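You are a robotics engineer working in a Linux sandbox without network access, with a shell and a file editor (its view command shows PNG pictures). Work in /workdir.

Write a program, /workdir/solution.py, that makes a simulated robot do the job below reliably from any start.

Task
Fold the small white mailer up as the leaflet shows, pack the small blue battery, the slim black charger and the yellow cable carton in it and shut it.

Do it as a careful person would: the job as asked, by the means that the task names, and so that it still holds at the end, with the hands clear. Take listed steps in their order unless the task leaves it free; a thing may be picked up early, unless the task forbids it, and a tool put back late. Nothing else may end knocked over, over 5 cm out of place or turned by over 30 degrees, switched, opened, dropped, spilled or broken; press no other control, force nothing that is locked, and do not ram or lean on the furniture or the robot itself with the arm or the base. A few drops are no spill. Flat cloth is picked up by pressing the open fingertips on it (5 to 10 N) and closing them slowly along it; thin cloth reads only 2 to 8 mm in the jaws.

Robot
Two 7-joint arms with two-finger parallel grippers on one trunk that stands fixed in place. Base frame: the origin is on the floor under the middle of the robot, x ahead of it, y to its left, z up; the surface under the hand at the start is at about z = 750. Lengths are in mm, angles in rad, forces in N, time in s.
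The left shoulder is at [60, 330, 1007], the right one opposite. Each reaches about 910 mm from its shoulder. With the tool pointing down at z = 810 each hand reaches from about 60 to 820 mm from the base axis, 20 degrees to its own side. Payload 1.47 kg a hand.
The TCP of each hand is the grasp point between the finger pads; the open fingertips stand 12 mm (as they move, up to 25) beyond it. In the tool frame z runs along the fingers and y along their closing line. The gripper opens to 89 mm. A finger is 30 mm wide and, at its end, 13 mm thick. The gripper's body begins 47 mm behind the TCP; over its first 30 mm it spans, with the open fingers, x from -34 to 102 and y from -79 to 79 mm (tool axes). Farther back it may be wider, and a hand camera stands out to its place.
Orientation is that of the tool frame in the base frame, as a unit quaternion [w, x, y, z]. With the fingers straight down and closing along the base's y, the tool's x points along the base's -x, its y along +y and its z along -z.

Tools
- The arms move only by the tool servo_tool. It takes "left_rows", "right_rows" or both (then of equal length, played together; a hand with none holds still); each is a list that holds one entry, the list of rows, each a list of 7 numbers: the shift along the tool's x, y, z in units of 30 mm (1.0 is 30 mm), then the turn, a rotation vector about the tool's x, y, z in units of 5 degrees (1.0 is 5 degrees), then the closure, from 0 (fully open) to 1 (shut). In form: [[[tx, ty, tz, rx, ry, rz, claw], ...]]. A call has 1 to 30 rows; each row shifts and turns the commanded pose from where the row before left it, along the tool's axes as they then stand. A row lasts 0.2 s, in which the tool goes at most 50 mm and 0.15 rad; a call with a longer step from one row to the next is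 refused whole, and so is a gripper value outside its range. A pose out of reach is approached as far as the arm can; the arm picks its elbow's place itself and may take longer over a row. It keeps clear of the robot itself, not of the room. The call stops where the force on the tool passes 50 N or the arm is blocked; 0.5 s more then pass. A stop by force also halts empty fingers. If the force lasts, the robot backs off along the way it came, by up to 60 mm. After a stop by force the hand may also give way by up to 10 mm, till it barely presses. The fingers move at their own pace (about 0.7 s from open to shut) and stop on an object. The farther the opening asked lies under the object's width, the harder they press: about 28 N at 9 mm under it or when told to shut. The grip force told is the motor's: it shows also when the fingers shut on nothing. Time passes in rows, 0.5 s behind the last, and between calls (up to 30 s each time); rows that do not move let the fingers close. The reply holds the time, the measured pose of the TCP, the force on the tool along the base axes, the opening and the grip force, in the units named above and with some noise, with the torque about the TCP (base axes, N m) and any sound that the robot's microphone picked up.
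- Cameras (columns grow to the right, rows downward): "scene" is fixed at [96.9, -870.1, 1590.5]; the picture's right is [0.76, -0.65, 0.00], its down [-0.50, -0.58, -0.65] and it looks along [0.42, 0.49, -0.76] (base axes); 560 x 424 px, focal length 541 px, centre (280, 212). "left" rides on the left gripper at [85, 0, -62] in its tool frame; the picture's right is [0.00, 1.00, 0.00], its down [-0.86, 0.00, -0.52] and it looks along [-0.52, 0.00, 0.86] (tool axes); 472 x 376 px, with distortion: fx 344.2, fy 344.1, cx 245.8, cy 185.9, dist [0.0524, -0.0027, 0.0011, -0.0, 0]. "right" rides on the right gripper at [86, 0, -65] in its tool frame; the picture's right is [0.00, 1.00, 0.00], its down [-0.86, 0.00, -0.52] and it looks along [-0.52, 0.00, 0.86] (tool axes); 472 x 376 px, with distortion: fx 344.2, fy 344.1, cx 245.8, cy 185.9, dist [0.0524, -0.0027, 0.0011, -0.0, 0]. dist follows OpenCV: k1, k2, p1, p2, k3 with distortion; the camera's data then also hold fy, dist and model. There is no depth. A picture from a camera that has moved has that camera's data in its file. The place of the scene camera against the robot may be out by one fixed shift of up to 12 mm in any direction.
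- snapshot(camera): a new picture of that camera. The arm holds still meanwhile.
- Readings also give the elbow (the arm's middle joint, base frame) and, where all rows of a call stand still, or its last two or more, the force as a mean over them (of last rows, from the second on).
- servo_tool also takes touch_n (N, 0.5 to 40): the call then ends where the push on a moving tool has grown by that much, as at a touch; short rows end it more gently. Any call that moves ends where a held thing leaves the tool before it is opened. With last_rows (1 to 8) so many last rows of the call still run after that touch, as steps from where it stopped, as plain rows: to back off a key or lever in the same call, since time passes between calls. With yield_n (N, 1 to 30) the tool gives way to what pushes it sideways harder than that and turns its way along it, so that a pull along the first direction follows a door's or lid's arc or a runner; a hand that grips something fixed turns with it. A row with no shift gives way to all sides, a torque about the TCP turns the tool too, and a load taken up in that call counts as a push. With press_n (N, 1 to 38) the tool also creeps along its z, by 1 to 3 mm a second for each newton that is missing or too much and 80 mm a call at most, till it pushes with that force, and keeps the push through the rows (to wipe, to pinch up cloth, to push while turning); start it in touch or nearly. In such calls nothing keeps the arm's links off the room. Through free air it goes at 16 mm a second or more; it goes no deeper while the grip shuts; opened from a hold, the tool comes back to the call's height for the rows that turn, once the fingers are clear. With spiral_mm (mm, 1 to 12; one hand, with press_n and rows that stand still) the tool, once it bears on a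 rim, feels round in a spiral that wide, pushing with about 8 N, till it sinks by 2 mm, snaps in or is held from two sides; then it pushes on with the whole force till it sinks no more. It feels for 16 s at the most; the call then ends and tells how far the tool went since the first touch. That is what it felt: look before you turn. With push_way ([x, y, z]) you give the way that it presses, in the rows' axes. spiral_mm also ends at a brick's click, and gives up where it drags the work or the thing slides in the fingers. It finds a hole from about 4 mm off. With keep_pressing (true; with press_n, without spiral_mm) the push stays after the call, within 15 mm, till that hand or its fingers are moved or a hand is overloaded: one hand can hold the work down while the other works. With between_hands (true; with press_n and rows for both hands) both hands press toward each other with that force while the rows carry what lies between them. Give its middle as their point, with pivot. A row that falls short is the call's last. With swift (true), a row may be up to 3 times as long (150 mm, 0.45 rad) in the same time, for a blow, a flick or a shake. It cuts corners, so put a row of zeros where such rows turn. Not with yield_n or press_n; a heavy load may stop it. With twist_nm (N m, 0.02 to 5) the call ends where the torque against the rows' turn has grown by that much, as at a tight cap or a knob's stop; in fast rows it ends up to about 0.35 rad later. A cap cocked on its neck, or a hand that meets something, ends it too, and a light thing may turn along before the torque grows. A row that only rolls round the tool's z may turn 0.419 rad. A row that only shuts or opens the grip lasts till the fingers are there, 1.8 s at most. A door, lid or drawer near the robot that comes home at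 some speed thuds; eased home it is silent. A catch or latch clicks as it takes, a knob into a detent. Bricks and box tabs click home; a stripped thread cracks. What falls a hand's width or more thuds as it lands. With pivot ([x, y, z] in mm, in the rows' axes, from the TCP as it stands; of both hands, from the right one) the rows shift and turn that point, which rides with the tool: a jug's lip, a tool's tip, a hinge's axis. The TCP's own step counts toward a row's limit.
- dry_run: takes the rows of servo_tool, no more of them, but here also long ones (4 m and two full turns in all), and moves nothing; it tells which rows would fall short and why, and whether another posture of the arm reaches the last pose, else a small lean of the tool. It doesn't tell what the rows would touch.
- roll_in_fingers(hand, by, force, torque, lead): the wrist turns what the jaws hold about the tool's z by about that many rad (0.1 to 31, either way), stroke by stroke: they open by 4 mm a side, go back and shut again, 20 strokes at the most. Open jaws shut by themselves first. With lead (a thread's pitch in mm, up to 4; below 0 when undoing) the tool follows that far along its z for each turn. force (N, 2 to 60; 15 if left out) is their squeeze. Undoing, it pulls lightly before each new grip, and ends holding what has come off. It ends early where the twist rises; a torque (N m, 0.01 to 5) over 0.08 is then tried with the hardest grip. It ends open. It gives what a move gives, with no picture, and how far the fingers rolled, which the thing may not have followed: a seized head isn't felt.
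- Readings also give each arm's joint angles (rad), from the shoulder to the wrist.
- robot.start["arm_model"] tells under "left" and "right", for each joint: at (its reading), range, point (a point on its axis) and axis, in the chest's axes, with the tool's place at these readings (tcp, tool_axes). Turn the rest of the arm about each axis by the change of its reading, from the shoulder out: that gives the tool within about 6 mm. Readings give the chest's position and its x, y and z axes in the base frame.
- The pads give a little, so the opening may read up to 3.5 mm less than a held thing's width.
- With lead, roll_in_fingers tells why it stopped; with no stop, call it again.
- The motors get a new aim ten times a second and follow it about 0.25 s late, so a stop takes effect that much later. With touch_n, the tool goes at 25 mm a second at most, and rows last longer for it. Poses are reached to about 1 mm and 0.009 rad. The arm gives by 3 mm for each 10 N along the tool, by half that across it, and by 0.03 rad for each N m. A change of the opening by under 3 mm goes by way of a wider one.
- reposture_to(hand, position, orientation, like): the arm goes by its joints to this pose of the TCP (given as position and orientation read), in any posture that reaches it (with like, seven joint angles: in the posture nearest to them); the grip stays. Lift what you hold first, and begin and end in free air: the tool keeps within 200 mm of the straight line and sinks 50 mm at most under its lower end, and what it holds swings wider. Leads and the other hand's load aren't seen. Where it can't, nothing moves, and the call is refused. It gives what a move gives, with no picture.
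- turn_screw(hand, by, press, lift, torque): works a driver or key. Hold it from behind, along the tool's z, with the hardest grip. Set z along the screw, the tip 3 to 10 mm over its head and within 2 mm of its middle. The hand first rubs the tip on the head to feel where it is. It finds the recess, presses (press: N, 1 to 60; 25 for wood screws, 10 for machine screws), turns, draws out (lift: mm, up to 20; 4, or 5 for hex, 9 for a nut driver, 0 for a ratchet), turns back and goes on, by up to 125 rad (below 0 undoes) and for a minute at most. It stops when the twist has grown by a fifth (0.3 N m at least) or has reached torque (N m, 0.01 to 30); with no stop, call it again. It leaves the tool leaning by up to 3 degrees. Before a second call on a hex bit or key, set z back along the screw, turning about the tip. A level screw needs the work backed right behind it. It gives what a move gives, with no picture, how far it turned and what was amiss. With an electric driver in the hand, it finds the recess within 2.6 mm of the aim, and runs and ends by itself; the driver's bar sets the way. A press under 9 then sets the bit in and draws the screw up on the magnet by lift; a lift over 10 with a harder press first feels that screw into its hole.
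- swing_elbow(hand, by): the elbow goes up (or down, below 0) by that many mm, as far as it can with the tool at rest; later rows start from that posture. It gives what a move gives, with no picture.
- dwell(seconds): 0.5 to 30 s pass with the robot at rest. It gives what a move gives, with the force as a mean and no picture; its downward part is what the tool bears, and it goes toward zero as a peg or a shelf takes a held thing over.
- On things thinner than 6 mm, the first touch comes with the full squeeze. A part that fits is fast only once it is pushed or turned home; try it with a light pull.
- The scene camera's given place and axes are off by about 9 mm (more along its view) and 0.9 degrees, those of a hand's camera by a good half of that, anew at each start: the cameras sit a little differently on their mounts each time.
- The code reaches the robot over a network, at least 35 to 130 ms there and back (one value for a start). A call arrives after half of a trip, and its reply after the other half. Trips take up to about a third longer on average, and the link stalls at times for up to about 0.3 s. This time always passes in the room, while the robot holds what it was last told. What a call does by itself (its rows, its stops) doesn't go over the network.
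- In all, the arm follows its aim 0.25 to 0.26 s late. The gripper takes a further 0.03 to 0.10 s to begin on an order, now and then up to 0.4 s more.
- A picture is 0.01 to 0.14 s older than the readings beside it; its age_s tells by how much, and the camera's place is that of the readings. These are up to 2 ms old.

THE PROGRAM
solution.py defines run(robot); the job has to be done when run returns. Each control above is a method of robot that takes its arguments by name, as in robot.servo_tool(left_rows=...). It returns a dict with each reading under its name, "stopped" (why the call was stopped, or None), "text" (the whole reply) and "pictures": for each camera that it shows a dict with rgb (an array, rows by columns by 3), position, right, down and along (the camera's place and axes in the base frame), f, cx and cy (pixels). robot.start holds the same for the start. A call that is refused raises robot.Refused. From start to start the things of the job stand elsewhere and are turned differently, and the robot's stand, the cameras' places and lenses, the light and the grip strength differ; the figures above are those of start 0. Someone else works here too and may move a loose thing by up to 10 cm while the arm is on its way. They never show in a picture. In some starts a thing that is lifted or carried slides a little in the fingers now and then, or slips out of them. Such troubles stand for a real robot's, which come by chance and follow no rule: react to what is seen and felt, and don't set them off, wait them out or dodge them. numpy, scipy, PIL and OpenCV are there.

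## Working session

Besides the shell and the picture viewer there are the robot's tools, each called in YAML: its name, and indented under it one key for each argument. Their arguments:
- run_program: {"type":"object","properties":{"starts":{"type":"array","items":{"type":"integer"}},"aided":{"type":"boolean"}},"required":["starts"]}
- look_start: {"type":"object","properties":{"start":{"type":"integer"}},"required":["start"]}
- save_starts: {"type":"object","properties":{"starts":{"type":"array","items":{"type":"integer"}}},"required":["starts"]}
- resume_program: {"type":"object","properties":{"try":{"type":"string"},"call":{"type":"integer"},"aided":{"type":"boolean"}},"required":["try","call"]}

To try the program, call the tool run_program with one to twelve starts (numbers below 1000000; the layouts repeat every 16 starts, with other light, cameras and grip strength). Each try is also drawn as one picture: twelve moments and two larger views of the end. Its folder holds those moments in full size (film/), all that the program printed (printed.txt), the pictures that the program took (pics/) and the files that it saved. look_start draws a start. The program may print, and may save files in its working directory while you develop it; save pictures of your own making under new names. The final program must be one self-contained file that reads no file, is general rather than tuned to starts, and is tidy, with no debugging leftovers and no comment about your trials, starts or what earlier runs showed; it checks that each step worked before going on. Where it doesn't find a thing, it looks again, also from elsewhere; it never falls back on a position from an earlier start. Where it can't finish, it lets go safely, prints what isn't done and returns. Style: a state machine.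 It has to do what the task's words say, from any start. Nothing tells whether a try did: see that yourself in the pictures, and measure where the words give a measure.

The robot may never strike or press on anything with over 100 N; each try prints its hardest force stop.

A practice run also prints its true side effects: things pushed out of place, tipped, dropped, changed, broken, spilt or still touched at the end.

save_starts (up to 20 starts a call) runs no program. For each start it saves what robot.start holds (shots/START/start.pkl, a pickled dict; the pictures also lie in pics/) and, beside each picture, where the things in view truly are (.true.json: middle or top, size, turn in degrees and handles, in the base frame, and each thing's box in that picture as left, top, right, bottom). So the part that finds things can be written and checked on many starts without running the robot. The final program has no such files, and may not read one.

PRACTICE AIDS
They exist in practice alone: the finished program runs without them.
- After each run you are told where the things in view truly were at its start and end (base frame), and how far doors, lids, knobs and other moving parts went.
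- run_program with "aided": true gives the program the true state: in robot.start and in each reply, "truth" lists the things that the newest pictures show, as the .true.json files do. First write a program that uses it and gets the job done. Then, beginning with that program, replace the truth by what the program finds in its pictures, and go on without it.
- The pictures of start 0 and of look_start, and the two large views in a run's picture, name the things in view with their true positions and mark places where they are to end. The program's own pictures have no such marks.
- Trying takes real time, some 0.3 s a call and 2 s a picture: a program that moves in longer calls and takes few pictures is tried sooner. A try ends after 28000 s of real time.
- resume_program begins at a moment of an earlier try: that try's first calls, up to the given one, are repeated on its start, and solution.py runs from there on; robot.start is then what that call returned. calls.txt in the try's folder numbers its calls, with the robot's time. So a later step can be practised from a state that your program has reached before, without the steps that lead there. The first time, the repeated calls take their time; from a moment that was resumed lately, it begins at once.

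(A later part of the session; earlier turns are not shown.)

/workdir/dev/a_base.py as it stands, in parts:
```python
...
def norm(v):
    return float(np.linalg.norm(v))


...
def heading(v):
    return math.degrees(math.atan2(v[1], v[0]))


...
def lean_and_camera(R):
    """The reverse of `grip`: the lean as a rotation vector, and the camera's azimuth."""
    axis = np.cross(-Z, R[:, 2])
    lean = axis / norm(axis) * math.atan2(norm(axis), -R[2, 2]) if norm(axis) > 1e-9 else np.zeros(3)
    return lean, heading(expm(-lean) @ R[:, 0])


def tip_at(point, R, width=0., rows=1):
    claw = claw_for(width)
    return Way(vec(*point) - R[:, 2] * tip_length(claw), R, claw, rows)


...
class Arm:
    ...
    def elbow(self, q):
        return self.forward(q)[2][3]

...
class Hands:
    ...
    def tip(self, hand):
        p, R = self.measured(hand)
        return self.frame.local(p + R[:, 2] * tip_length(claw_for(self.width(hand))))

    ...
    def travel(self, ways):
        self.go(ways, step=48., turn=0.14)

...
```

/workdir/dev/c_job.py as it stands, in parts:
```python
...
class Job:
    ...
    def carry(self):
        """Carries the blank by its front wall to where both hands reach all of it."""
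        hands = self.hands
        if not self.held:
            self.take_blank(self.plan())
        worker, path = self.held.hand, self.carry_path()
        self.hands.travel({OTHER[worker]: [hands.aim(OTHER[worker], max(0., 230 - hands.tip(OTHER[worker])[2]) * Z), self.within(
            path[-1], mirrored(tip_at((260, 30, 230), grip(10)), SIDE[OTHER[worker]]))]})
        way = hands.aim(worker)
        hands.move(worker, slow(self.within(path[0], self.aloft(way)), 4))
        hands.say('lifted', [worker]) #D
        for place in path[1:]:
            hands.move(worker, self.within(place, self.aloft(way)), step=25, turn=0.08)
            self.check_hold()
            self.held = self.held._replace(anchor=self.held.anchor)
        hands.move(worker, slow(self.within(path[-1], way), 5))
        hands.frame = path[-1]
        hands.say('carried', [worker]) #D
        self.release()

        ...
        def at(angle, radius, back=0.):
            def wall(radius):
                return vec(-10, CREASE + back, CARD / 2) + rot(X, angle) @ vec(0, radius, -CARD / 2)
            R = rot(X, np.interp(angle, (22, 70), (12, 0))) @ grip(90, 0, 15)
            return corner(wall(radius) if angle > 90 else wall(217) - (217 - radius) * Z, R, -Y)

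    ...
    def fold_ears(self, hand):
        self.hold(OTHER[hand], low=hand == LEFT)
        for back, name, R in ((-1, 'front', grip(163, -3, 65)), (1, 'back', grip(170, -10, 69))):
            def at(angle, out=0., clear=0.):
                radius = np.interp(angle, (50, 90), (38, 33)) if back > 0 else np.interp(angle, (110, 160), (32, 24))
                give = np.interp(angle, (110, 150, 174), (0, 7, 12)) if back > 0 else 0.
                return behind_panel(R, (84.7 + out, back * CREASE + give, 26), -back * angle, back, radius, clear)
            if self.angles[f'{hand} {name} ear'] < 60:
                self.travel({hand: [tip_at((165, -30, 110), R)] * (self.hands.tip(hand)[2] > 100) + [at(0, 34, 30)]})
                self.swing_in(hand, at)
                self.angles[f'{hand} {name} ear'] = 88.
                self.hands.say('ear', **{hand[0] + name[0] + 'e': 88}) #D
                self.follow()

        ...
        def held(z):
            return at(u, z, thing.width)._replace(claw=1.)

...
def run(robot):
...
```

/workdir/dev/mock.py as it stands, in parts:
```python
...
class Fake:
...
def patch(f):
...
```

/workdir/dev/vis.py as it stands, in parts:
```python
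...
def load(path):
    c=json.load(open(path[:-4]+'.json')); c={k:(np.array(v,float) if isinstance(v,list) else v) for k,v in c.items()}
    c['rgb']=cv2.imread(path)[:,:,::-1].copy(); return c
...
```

```bash
cd /workdir && cat dev/mock.py; cat dev/build.sh; cat dev/last.sh
```

```text
"""kinematic replay of solution.py with perfect sight. usage: mock.py start [first call] [last call] ['[calls]' az el]"""
import sys,os,pickle,importlib.util,glob,json; sys.path.insert(0,'/workdir/dev')
import numpy as np, geo
from geo import *
os.makedirs('/tmp/mock',exist_ok=True); os.chdir('/tmp/mock')
sp=importlib.util.spec_from_file_location('sol','/workdir/solution.py'); sol=importlib.util.module_from_spec(sp); sp.loader.exec_module(sol)
HS=('left','right')
EDGE=[280,382,280,284,280,325,390,210,335,375,305,375,300,265,265,280]
LEAF=[(530,-375),(625,-395),(520,-335),(500,-405),(495,-255),(555,-355),(600,-285),(425,-235),(545,-420),(600,-245),(510,-320),(610,-440),(540,-255),(505,-400),(505,-440),(500,-410)]
class Fake:
    class Refused(Exception): pass
    def __init__(s,n):
        s.start=pickle.load(open(f'/workdir/shots/{n}/start.pkl','rb')); s.rec=[]; s.t=0; s.n=n; s.T={}; s.swings=0
        for f in glob.glob(f'/workdir/shots/{n}/pics/*.true.json'):
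            t=json.load(open(f)); s.T.update({x['name']:x for x in (t if isinstance(t,list) else t['things'])})
        s.P={h:(V(*s.start[h+'_position']),Rot.from_quat(np.roll(s.start[h+'_orientation'],-1)).as_matrix(),0.) for h in HS}
        s.q={h:np.array(s.start[h+'_joint angles']) for h in HS}; s.arm={h:sol.Arm(s.start['arm_model'][h],s.start['chest position']) for h in HS}
    def reply(s,**kw):
        r=dict(text='',stopped=None,clock=round(s.t,1),pictures={})
        for h in HS:
            p,R,c=s.P[h]; r.update({h+'_position':p,h+'_orientation':np.roll(Rot.from_matrix(R).as_quat(),1),h+'_width':max(2.8,88.9*(1-c)),h+'_ft_force':[0,0,0],h+'_torque':[0,0,0],h+'_gripper_force':0,h+'_joint angles':s.q[h],h+'_elbow':s.arm[h].elbow(s.q[h])})
        return {**r,**kw}
    def swing_elbow(s,hand,by):
        s.t+=1.3; s.swings+=1; s.q[hand]=s.arm[hand].raised(s.q[hand]); return s.reply()
    def servo_tool(s,left_rows=None,right_rows=None,**kw):
        b=sol.BOT; rows=dict(left=left_rows,right=right_rows); n=len((left_rows or right_rows)[0]); seq=[]
        hit=kw.get('touch_n')==2.5
        if hit: n=max(1,n-4)
        for i in range(n):
            info={}
            for h in HS:
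                if not rows[h]: continue
                w=rows[h][0][i]; p,R,c=s.P[h]
                assert 30*np.linalg.norm(w[:3])<=50 and np.radians(5*np.linalg.norm(w[3:6]))<=.15 and 0<=w[6]<=1,('row too long',w)
                s.P[h]=(p+R@V(*w[:3])*30,R@Rot.from_rotvec(np.radians(V(*w[3:6])*5)).as_matrix(),w[6])
                q=s.arm[h].follow(s.q[h],*s.P[h][:2]); e=np.linalg.norm(s.arm[h].forward(q)[0]-s.P[h][0]); s.q[h]=q; info[h]=(q.copy(),e)
            seq.append((dict(s.P),info,dict(s.q)))
        s.t+=.2*len(seq)+.6; fr=b.frame if b.frame!=sol.BASE else s.place('small white mailer')
        s.rec.append(dict(seq=seq,o=fr.origin,F=fr.axes,card=dict(b.card),tag='',t=s.t,fn=next(f.f_code.co_name for f in frames_up() if 'self' in f.f_locals and type(f.f_locals['self']).__name__=='Job' and f.f_code.co_name not in('own','travel'))))
        return s.reply(stopped='touch' if hit else None)
    def place(s,name): t=s.T[name]; return sol.Frame(*t['centre'][:2],t['yaw'])
def frames_up():
    f=sys._getframe()
    while f: yield f; f=f.f_back
def patch(f):
    E=sol.Eyes; J={}
    init=sol.Job.__init__
    def ji(s,r): init(s,r); J['j']=s
    sol.Job.__init__=ji
    E.view=lambda s,h,reply=None: type('V',(),dict(eye=(0,0,0)))
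    E.fit=lambda s,v,fr,a,**k:(fr,a,1.)
    E.find_mailer=lambda s,v,a,near=None:(near or f.place('small white mailer'),a,1.)
    E.table_edge=lambda s,v,y:EDGE[f.n]; E.stands_out=lambda *a:0
    def ft(s,v,t,near,span,packed=False):
        if packed: fr=J['j'].hands.frame; return 1.,sol.Frame(*fr.world(V({'black':-53,'yellow':51,'blue':0}[t.colour],3,0))[:2],fr.yaw)
        return 1.,(near if span<100 else f.place(t.name))
    E.find_thing=ft
def report(f,first=0,last=9999,lim=5,brief=False):
    lx,ly=LEAF[f.n]
    for k,c in enumerate(f.rec):
        if not first<=k+1<=last: continue
        nx=f.rec[min(k+1,len(f.rec)-1)]; hh=999; worst={}; j7={}; err=0; n=len(c['seq']); lim_=set(); ey=0; aa=999; sh=999; leaf=999; j6=9
        for i,(P,info,Q) in enumerate(c['seq']):
            t=(i+1)/n; ang={a:c['card'].get(a,0)*(1-t)+nx['card'].get(a,0)*t for a in {*c['card'],*nx['card']}}
            L={h:(c['F'].T@(P[h][0]-c['o']),c['F'].T@P[h][1],P[h][2]) for h in HS}
            if np.linalg.norm(L['left'][0]-L['right'][0])<300 and (i%2==n%2-1 or i==n-1): hh=min(hh,handhand(L['left'],L['right']))
            A=[]
            for h in HS:
                pt=f.arm[h].forward(Q[h])[2]; w=P[h][0]-247*P[h][1][:,2]; A.append(np.linspace([pt[3],pt[5]],[pt[5],w],6).reshape(-1,3))
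                sh=min(sh,*(np.linalg.norm((w-x)[:2]) for x in sol.SHOULDER.values()))
            aa=min(aa,np.linalg.norm(A[0][:,None]-A[1],axis=2).min())
            for h in info:
                leaf=min(leaf,sol.clearance(*P[h][:2],88.9*(1-P[h][2]),[(sol.BASE,(lx+90*z/265,-2000,0),(lx+180-90*z/265,ly,z+25)) for z in range(0,265,30)]))
                if brief and (i%2 or L[h][0][2]>300): continue
                for d,a,g in near(L[h],ang,lim):
                    if (P[h][2]>.99 or brief) and g[:3] in ('pad','bac','hee','lin') and (brief or a in ('fw','base','table','lfe','lbe','rfe','rbe')): continue
                    key=h[0]+':'+a+'/'+g.rstrip('0123456789+-'); worst[key]=min(worst.get(key,99),d)
            for h,(q,e) in info.items():
                j7[h[0]]=max(j7.get(h[0],0),round(np.degrees(q[6])),key=abs); err=max(err,e); rg=f.arm[h].m['range'] if hasattr(f.arm[h],'m') else f.arm[h].model['range']; lim_.update({h[0]+str(i+1) for i in range(6) if not rg[i,0]+.1<q[i]<rg[i,1]-.1}); ey=max(ey,f.arm[h].elbow(q)[1]); j6=min(j6,q[5])
        o=[x for x in ['hh%.0f'%hh if hh<(15 if brief else 50) else '',*['%sj7=%d'%x for x in j7.items() if abs(x[1])>170],'REACH%.0f'%err if err>2 else '','LIM%s'%lim_ if lim_ else '','EY%.0f'%ey if ey>420 else '','AA%.0f'%aa if aa<125 else '','SH%.0f'%sh if sh<190 else '','LEAF%.0f'%leaf if leaf<15 else '','j6=%.2f'%j6 if j6<.1 else '',*['%s%.0f'%x for x in sorted(worst.items(),key=lambda x:x[1])[:4]]] if x]
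        if o or not brief: print(k+1,c['fn'],c['tag'],'t%.0f'%c['t'],*o)
def pics(f,calls,az=-60,el=25):
    ims=[]
    for k in calls:
        c=f.rec[k-1]; P=c['seq'][-1][0]; nx=f.rec[min(k,len(f.rec)-1)]
        ims.append(draw(nx['card'],[(c['F'].T@(P[h][0]-c['o']),c['F'].T@P[h][1],P[h][2]) for h in HS],az,el)); cv2.putText(ims[-1],str(k),(5,20),0,.7,(255,255,0),2)
    save('a',ims,min(4,len(ims)))
if __name__=='__main__':
    a=sys.argv; f=Fake(int(a[1])); patch(f); sol.run(f); print('calls',len(f.rec),'t %.0f'%f.t,'swings',f.swings)
    if len(a)>4: pics(f,eval(a[4]),*map(float,a[5:]))
    elif len(a)>2: report(f,int(a[2]),int(a[3]))
    else: report(f,brief=True)
#!/bin/bash
cd /workdir/dev; cat "$@" > /workdir/solution.py; python3 -m py_compile /workdir/solution.py
#!/bin/bash
cd /workdir; date +%T; for d in $(ls -d runs/* | tail -${1:-1}); do echo $d; cut -c1-${2:-230} $d/log.txt; done
```

```bash
cd /workdir && python3 - <<'E'
s=open('dev/c_job.py').read()
s=s.replace("""                self.travel({hand: [tip_at((165, -30, 110), R)] * (self.hands.tip(hand)[2] > 100) + [at(0, 34, 30)]})
""","""                above = [tip_at((165, -30, 110), R)] if self.hands.tip(hand)[2] > 100 else []
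                self.travel({hand: above + [at(0, 34, 30)]})
""")
s=s.replace("            self.held = self.held._replace(anchor=self.held.anchor)\n","")
open('dev/c_job.py','w').write(s)
E
dev/build.sh a_base.py b_eyes.py c_job.py; time python3 dev/mock.py 8
```

```text
The mailer is folded, packed and shut.
calls 250 t 508 swings 2
14 fold_front_wall over t30 hh12
15 fold_front_wall down t31 hh6
16 fold_front_wall down t32 hh3
17 fold_front_wall down t33 hh-0
18 fold_front_wall down t34 hh-3
33 carry  t61 REACH39 LIM{'l4'}
39 fold_back_wall  t75 LIM{'l4'}
40 fold_back_wall  t76 LIM{'l4'}
46 fold_back_wall  t85 LIM{'l4'}
47 fold_back_wall behind t86 LIM{'l4'}
48 fold_back_wall 118 t90 LIM{'l4', 'l2'}
49 fold_back_wall 132 t92 LIM{'l4', 'l2'} l:tf/body4
50 fold_back_wall down t93 LIM{'l4', 'l2'}
51 fold_back_wall down t94 LIM{'l4', 'l2'}
52 fold_back_wall down t95 LIM{'l4', 'l2'}
53 fold_back_wall 118 t97 LIM{'l4', 'l2'}
54 fold_back_wall  t100 LIM{'l4', 'l2'}
56 hold  t110 LIM{'l4', 'l2'}
57 pinch  t111 LIM{'l4', 'l2'}
58 pinch  t113 LIM{'l4', 'l2'}
59 pinch pinched t115 LIM{'l4', 'l2'}
60 hold  t116 LIM{'l4', 'l2'}
61 hold  t117 LIM{'l4', 'l2'}
63 fold_ears  t120 REACH36
65 swing_in round t126 r:rfe/body-2
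66 swing_in ear t128 r:rfe/body2
69 swing_in round t134 r:rbe/body-7 r:rlw/body-0
70 swing_in ear t136 r:rbe/body-1 r:rlw/body4
71 release released t138 LIM{'l4', 'l2'}
72 hold  t145 LIM{'l4', 'l2'}
73 hold  t146 LIM{'l4', 'l2'}
74 pinch  t148 LIM{'r2'}
75 pinch  t150 LIM{'r2'}
76 pinch pinched t152 LIM{'r2'}
77 hold  t154 LIM{'r2'}
78 hold  t155 LIM{'r2'}
79 hold  t156 LIM{'r2'}
80 hold held t158 LIM{'l4', 'l2'}
81 fold_ears  t160 LIM{'l4', 'l2'}
82 swing_in behind t160 LIM{'l4', 'l2'}
83 swing_in round t165 LIM{'l4', 'l2'} l:lfe/body-2
84 swing_in ear t167 LIM{'l4', 'l2'} l:lfe/body2
85 fold_ears  t168 LIM{'l4', 'l2'}
86 swing_in behind t169 LIM{'l4', 'l2'}
87 swing_in round t173 LIM{'l4', 'l2'} l:lbe/body-7 l:llw/body-0
88 swing_in ear t175 LIM{'l4', 'l2'} l:lbe/body-1 l:llw/body4
89 hold  t176 LIM{'r2'}
90 hold  t177 LIM{'r2'}
91 hold held t178 LIM{'l4', 'l2'}
92 fold_side  t180 LIM{'l4', 'l2'}
93 fold_side stood t183 LIM{'l4', 'l2'}
94 raise_side aloft t186 LIM{'l4', 'r2', 'l2'}
95 raise_side  t187 LIM{'l4', 'l2'}
96 raise_side lifted t188 LIM{'l4', 'r2', 'l2'}
97 raise_side  t189 LIM{'r2'}
98 raise_side raised t191 LIM{'l4', 'l2'}
99 roll_over turned t195 LIM{'l4', 'l2'} l:tf/knuckle5
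100 roll_over opened t198 LIM{'l4', 'l2'}
101 roll_over over t200 LIM{'l4', 'l2'}
102 roll_over low t202 hh15 LIM{'l4', 'l2'}
103 roll_over squeezed t204 LIM{'l4', 'l2'}
104 roll_over  t206 LIM{'l4', 'l2'}
105 seat_tab  t208 LIM{'l4', 'l2'}
106 seat_tab press t209 LIM{'l4', 'l2'}
107 seat_tab  t210 LIM{'l4', 'l2'}
108 release released t213 LIM{'r2'}
109 hold  t219 LIM{'l4', 'r2', 'l2'}
110 hold  t222 LIM{'l4'}
111 pinch  t223 LIM{'l4', 'l2'}
112 pinch  t225 LIM{'l4', 'l2'}
113 pinch pinched t227 LIM{'l4', 'l2'}
114 hold  t229 LIM{'l4', 'l2'}
115 hold  t230 LIM{'l4', 'l2'}
116 hold  t231 LIM{'l4', 'l2'}
118 raise_side aloft t235 LIM{'l4', 'l2'}
120 raise_side lifted t238 LIM{'l4', 'l2'}
121 raise_side  t239 LIM{'l4', 'l2'}
123 roll_over turned t245 rj7=-183 r:tf/knuckle5
124 roll_over opened t247 rj7=-190
125 roll_over over t250 rj7=-193
126 roll_over low t251 hh15 rj7=-192
127 roll_over squeezed t254 rj7=-191
128 roll_over  t256 rj7=-191
129 seat_tab  t257 rj7=-190
130 seat_tab press t258 rj7=-190
131 seat_tab  t259 rj7=-190
132 release released t262 LIM{'l4', 'l2'}
133 seek_things  t263 rj7=-188 LIM{'l4', 'l2'}
134 views_from  t270 rj7=-187 LIM{'l4'}
135 views_from  t271 rj7=-183 LIM{'l4'}
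136 seek_things  t272 rj7=-188 LIM{'l4'}
137 pack  t273 LIM{'l4'}
138 drag_clear  t276 rj7=-182
150 look_inside  t301 rj7=-171
151 put  t303 rj7=-176
152 put down t307 rj7=-177
153 put  t313 rj7=-181
154 look_inside  t314 rj7=-173
155 pack  t315 LIM{'l4'}
163 pick  t331 rj7=-195
164 pick  t332 rj7=-197
165 pick  t334 rj7=-198
166 pick gripped t335 rj7=-198
167 pick  t337 rj7=-197
168 look_inside  t340 rj7=-188
169 put  t342 rj7=-179
170 put down t346 rj7=-180
171 put  t352 rj7=-181
172 look_inside  t353 rj7=-174
173 pack  t354 rj7=-182
174 pick  t357 LIM{'l4'}
175 pick  t358 LIM{'l4', 'l2'}
176 pick  t360 LIM{'l4', 'l2'}
177 pick gripped t361 LIM{'l4', 'l2'}
178 pick  t364 LIM{'l4', 'l2'}
179 look_inside  t366 LIM{'l4'}
180 put  t368 LIM{'l4', 'l2'}
181 put down t371 LIM{'l4', 'l2'}
182 put  t375 LIM{'l4', 'l2'}
183 look_inside  t376 LIM{'l4'}
184 hold  t380 rj7=-182 LIM{'l4'}
191 hold held t392 LIM{'l4', 'l2'}
192 fold_wing  t394 LIM{'l4', 'l2'}
193 swing_in behind t395 LIM{'l4', 'l2'}
194 swing_in round t399 LIM{'l4', 'l2'} l:llw/body-21
195 swing_in wing t401 LIM{'l4', 'l2'} l:llw/body-15
196 fold_wing  t403 LIM{'l4', 'l2'}
198 hold  t407 LIM{'l4', 'l2'}
199 pinch  t409 LIM{'l4', 'l2'}
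200 pinch  t410 LIM{'l4', 'l2'}
201 pinch pinched t413 LIM{'l4', 'l2'}
202 hold  t415 LIM{'l4', 'l2'} l:llw/knuckle-0
203 hold  t416 LIM{'l4', 'l2'}
204 hold  t417 LIM{'l4', 'l2'}
208 swing_in round t426 r:rlw/body-21
209 swing_in wing t428 r:rlw/body-15
211 hold  t431 LIM{'l4', 'l2'}
212 hold  t432 LIM{'l4', 'l2'}
218 release released t440 LIM{'l4', 'l2'}
219 fold_flap  t447 LIM{'l4', 'l2'}
220 fold_flap  t448 LIM{'l4'}
221 fold_flap pinched t450 LIM{'l4'}
222 fold_flap flap t455 LIM{'l4'}
223 fold_flap let go t458 LIM{'l4'}
224 hold  t466 LIM{'l4'}
225 hold  t467 LIM{'l4'}
226 pinch  t469 LIM{'l4', 'l2'}
227 pinch  t471 LIM{'l4', 'l2'}
228 pinch pinched t473 LIM{'l4', 'l2'}
229 hold  t474 LIM{'l4', 'l2'}
230 hold  t475 LIM{'l4', 'l2'}
236 release released t484 LIM{'l4', 'l2'}
237 shut_lid above t486 LIM{'l4', 'l2'} l:tf/knuckle-9
238 shut_lid under t489 LIM{'l4', 'l2'}
239 shut_lid steered t492 LIM{'l4', 'l2'}
240 shut_lid on top t495 LIM{'l4', 'l2'}
241 shut_lid lid 78 t496 LIM{'l4', 'l2'}
242 shut_lid lid 84 t497 LIM{'l4', 'l2'}
243 shut_lid lid 88 t498 LIM{'l4', 'l2'}
244 shut_lid lid 92 t499 LIM{'l4', 'l2'}
245 shut_lid lid 95 t500 LIM{'l4', 'l2'}
246 shut_lid lid 98 t501 LIM{'l4', 'l2'}
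247 shut_lid lid 101 t502 LIM{'l4', 'l2'}
248 shut_lid  t504 LIM{'l4', 'l2'}
250 shut_lid end t508 LIM{'l4', 'l2'}
real	1m30.928s
user	1m28.767s
sys	0m0.116s
```

```bash
cd /workdir && cat > /tmp/det.py <<'E'
import sys; sys.path.insert(0,'/workdir/dev')
from mock import *
n=int(sys.argv[1]); f=Fake(n); patch(f); sol.STOP=sys.argv[2] if sys.argv[2]!='-' else None; sol.run(f)
for k in eval(sys.argv[3]):
    c=f.rec[k-1]; print(k,c['fn'],c['tag'],np.round(c['o']))
    for i,(P,info,Q) in enumerate(c['seq']):
        if i%2 and i!=len(c['seq'])-1: continue
        for h in info:
            if len(sys.argv)>4 and h!=sys.argv[4]: continue
            l,cam=sol.lean_and_camera(P[h][1]); print('  ',i,h[0],np.round(P[h][0]),'cam %.0f lean %.0f to %.0f'%(cam,np.degrees(np.linalg.norm(l)),sol.heading(l)-90),np.round(np.degrees(Q[h])),'e%.0f'%info[h][1],np.round(f.arm[h].elbow(Q[h])))
E
python3 /tmp/det.py 8 "fold the left ears" "[32,33]" left; python3 /tmp/det.py 8 "fold the left ears" "[62,63]" right; python3 -c "
import pickle,numpy as np
s=pickle.load(open('shots/8/start.pkl','rb')); print(np.degrees(s['arm_model']['left']['range']).round())"
```

```text
32 break_back_crease let go [484.  35. 750.]
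   0 l [564.  80. 787.] cam 21 lean 25 to 21 [16. 45.  5. 81. 13. 73. 35.] e0 [ 293.  256. 1176.]
   2 l [564.  80. 800.] cam 21 lean 25 to 21 [16. 44.  5. 81. 13. 75. 36.] e0 [ 290.  258. 1181.]
   4 l [585.  88. 863.] cam 21 lean 25 to 21 [15. 44.  5. 71. 13. 85. 37.] e0 [ 290.  263. 1184.]
   6 l [605.  96. 927.] cam 21 lean 25 to 21 [14. 47.  5. 55. 12. 98. 39.] e0 [ 300.  264. 1169.]
   7 l [615. 100. 958.] cam 21 lean 25 to 21 [ 14.  52.   5.  41.  12. 107.  40.] e0 [ 314.  262. 1146.]
33 carry  [484.  35. 750.]
   0 l [ 615.  100. 1002.] cam 21 lean 25 to 21 [ 15.  78.   9. -13.  10. 134.  48.] e39 [ 345.  245. 1019.]
   2 l [ 570.  145. 1003.] cam 36 lean 19 to 21 [ 16.  82.   7. -28.   7. 140.  59.] e0 [344. 242. 994.]
   4 l [ 525.  190. 1003.] cam 51 lean 12 to 21 [ 15.  91.   6. -51.   4. 150.  69.] e0 [340. 248. 947.]
   6 l [ 480.  235. 1004.] cam 65 lean 6 to 21 [ 14.  97.   4. -69.  -1. 157.  77.] e0 [335. 259. 918.]
   8 l [ 435.  280. 1004.] cam 80 lean 0 to -56 [ 11. 101.   2. -84.  -7. 163.  84.] e0 [333. 277. 901.]
62 hold held [405.  20. 750.]
   0 r [ 384. -149.  956.] cam 85 lean 22 to -90 [ 43. -26. -22. 146.  13.  51. -71.] e0 [  11. -403. 1292.]
   2 r [401. -93. 960.] cam 85 lean 35 to -90 [ 53. -21. -30. 144.  32.  44. -83.] e0 [  43. -396. 1297.]
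63 fold_ears  [405.  20. 750.]
   0 r [ 394. -112.  938.] cam 82 lean 42 to -91 [ 55. -23. -37. 150.  42.  41. -94.] e0 [  41. -411. 1293.]
   2 r [ 381. -149.  893.] cam 76 lean 57 to -93 [  61.  -21.  -58.  156.   61.   46. -120.] e0 [  61. -421. 1290.]
   4 r [ 352. -162.  842.] cam 73 lean 65 to -93 [  81.   -1.  -87.  158.   78.   67. -143.] e3 [ 112. -339. 1300.]
   6 r [ 309. -153.  786.] cam 73 lean 65 to -93 [  82.   57.  -77.  163.  107.  118. -152.] e0 [ 146.  -87. 1156.]
[[-175.  175.]
 [-116.  118.]
 [-175.  175.]
 [  -3.  181.]
 [-175.  175.]
 [ -95.  178.]
 [-175.  175.]]
```

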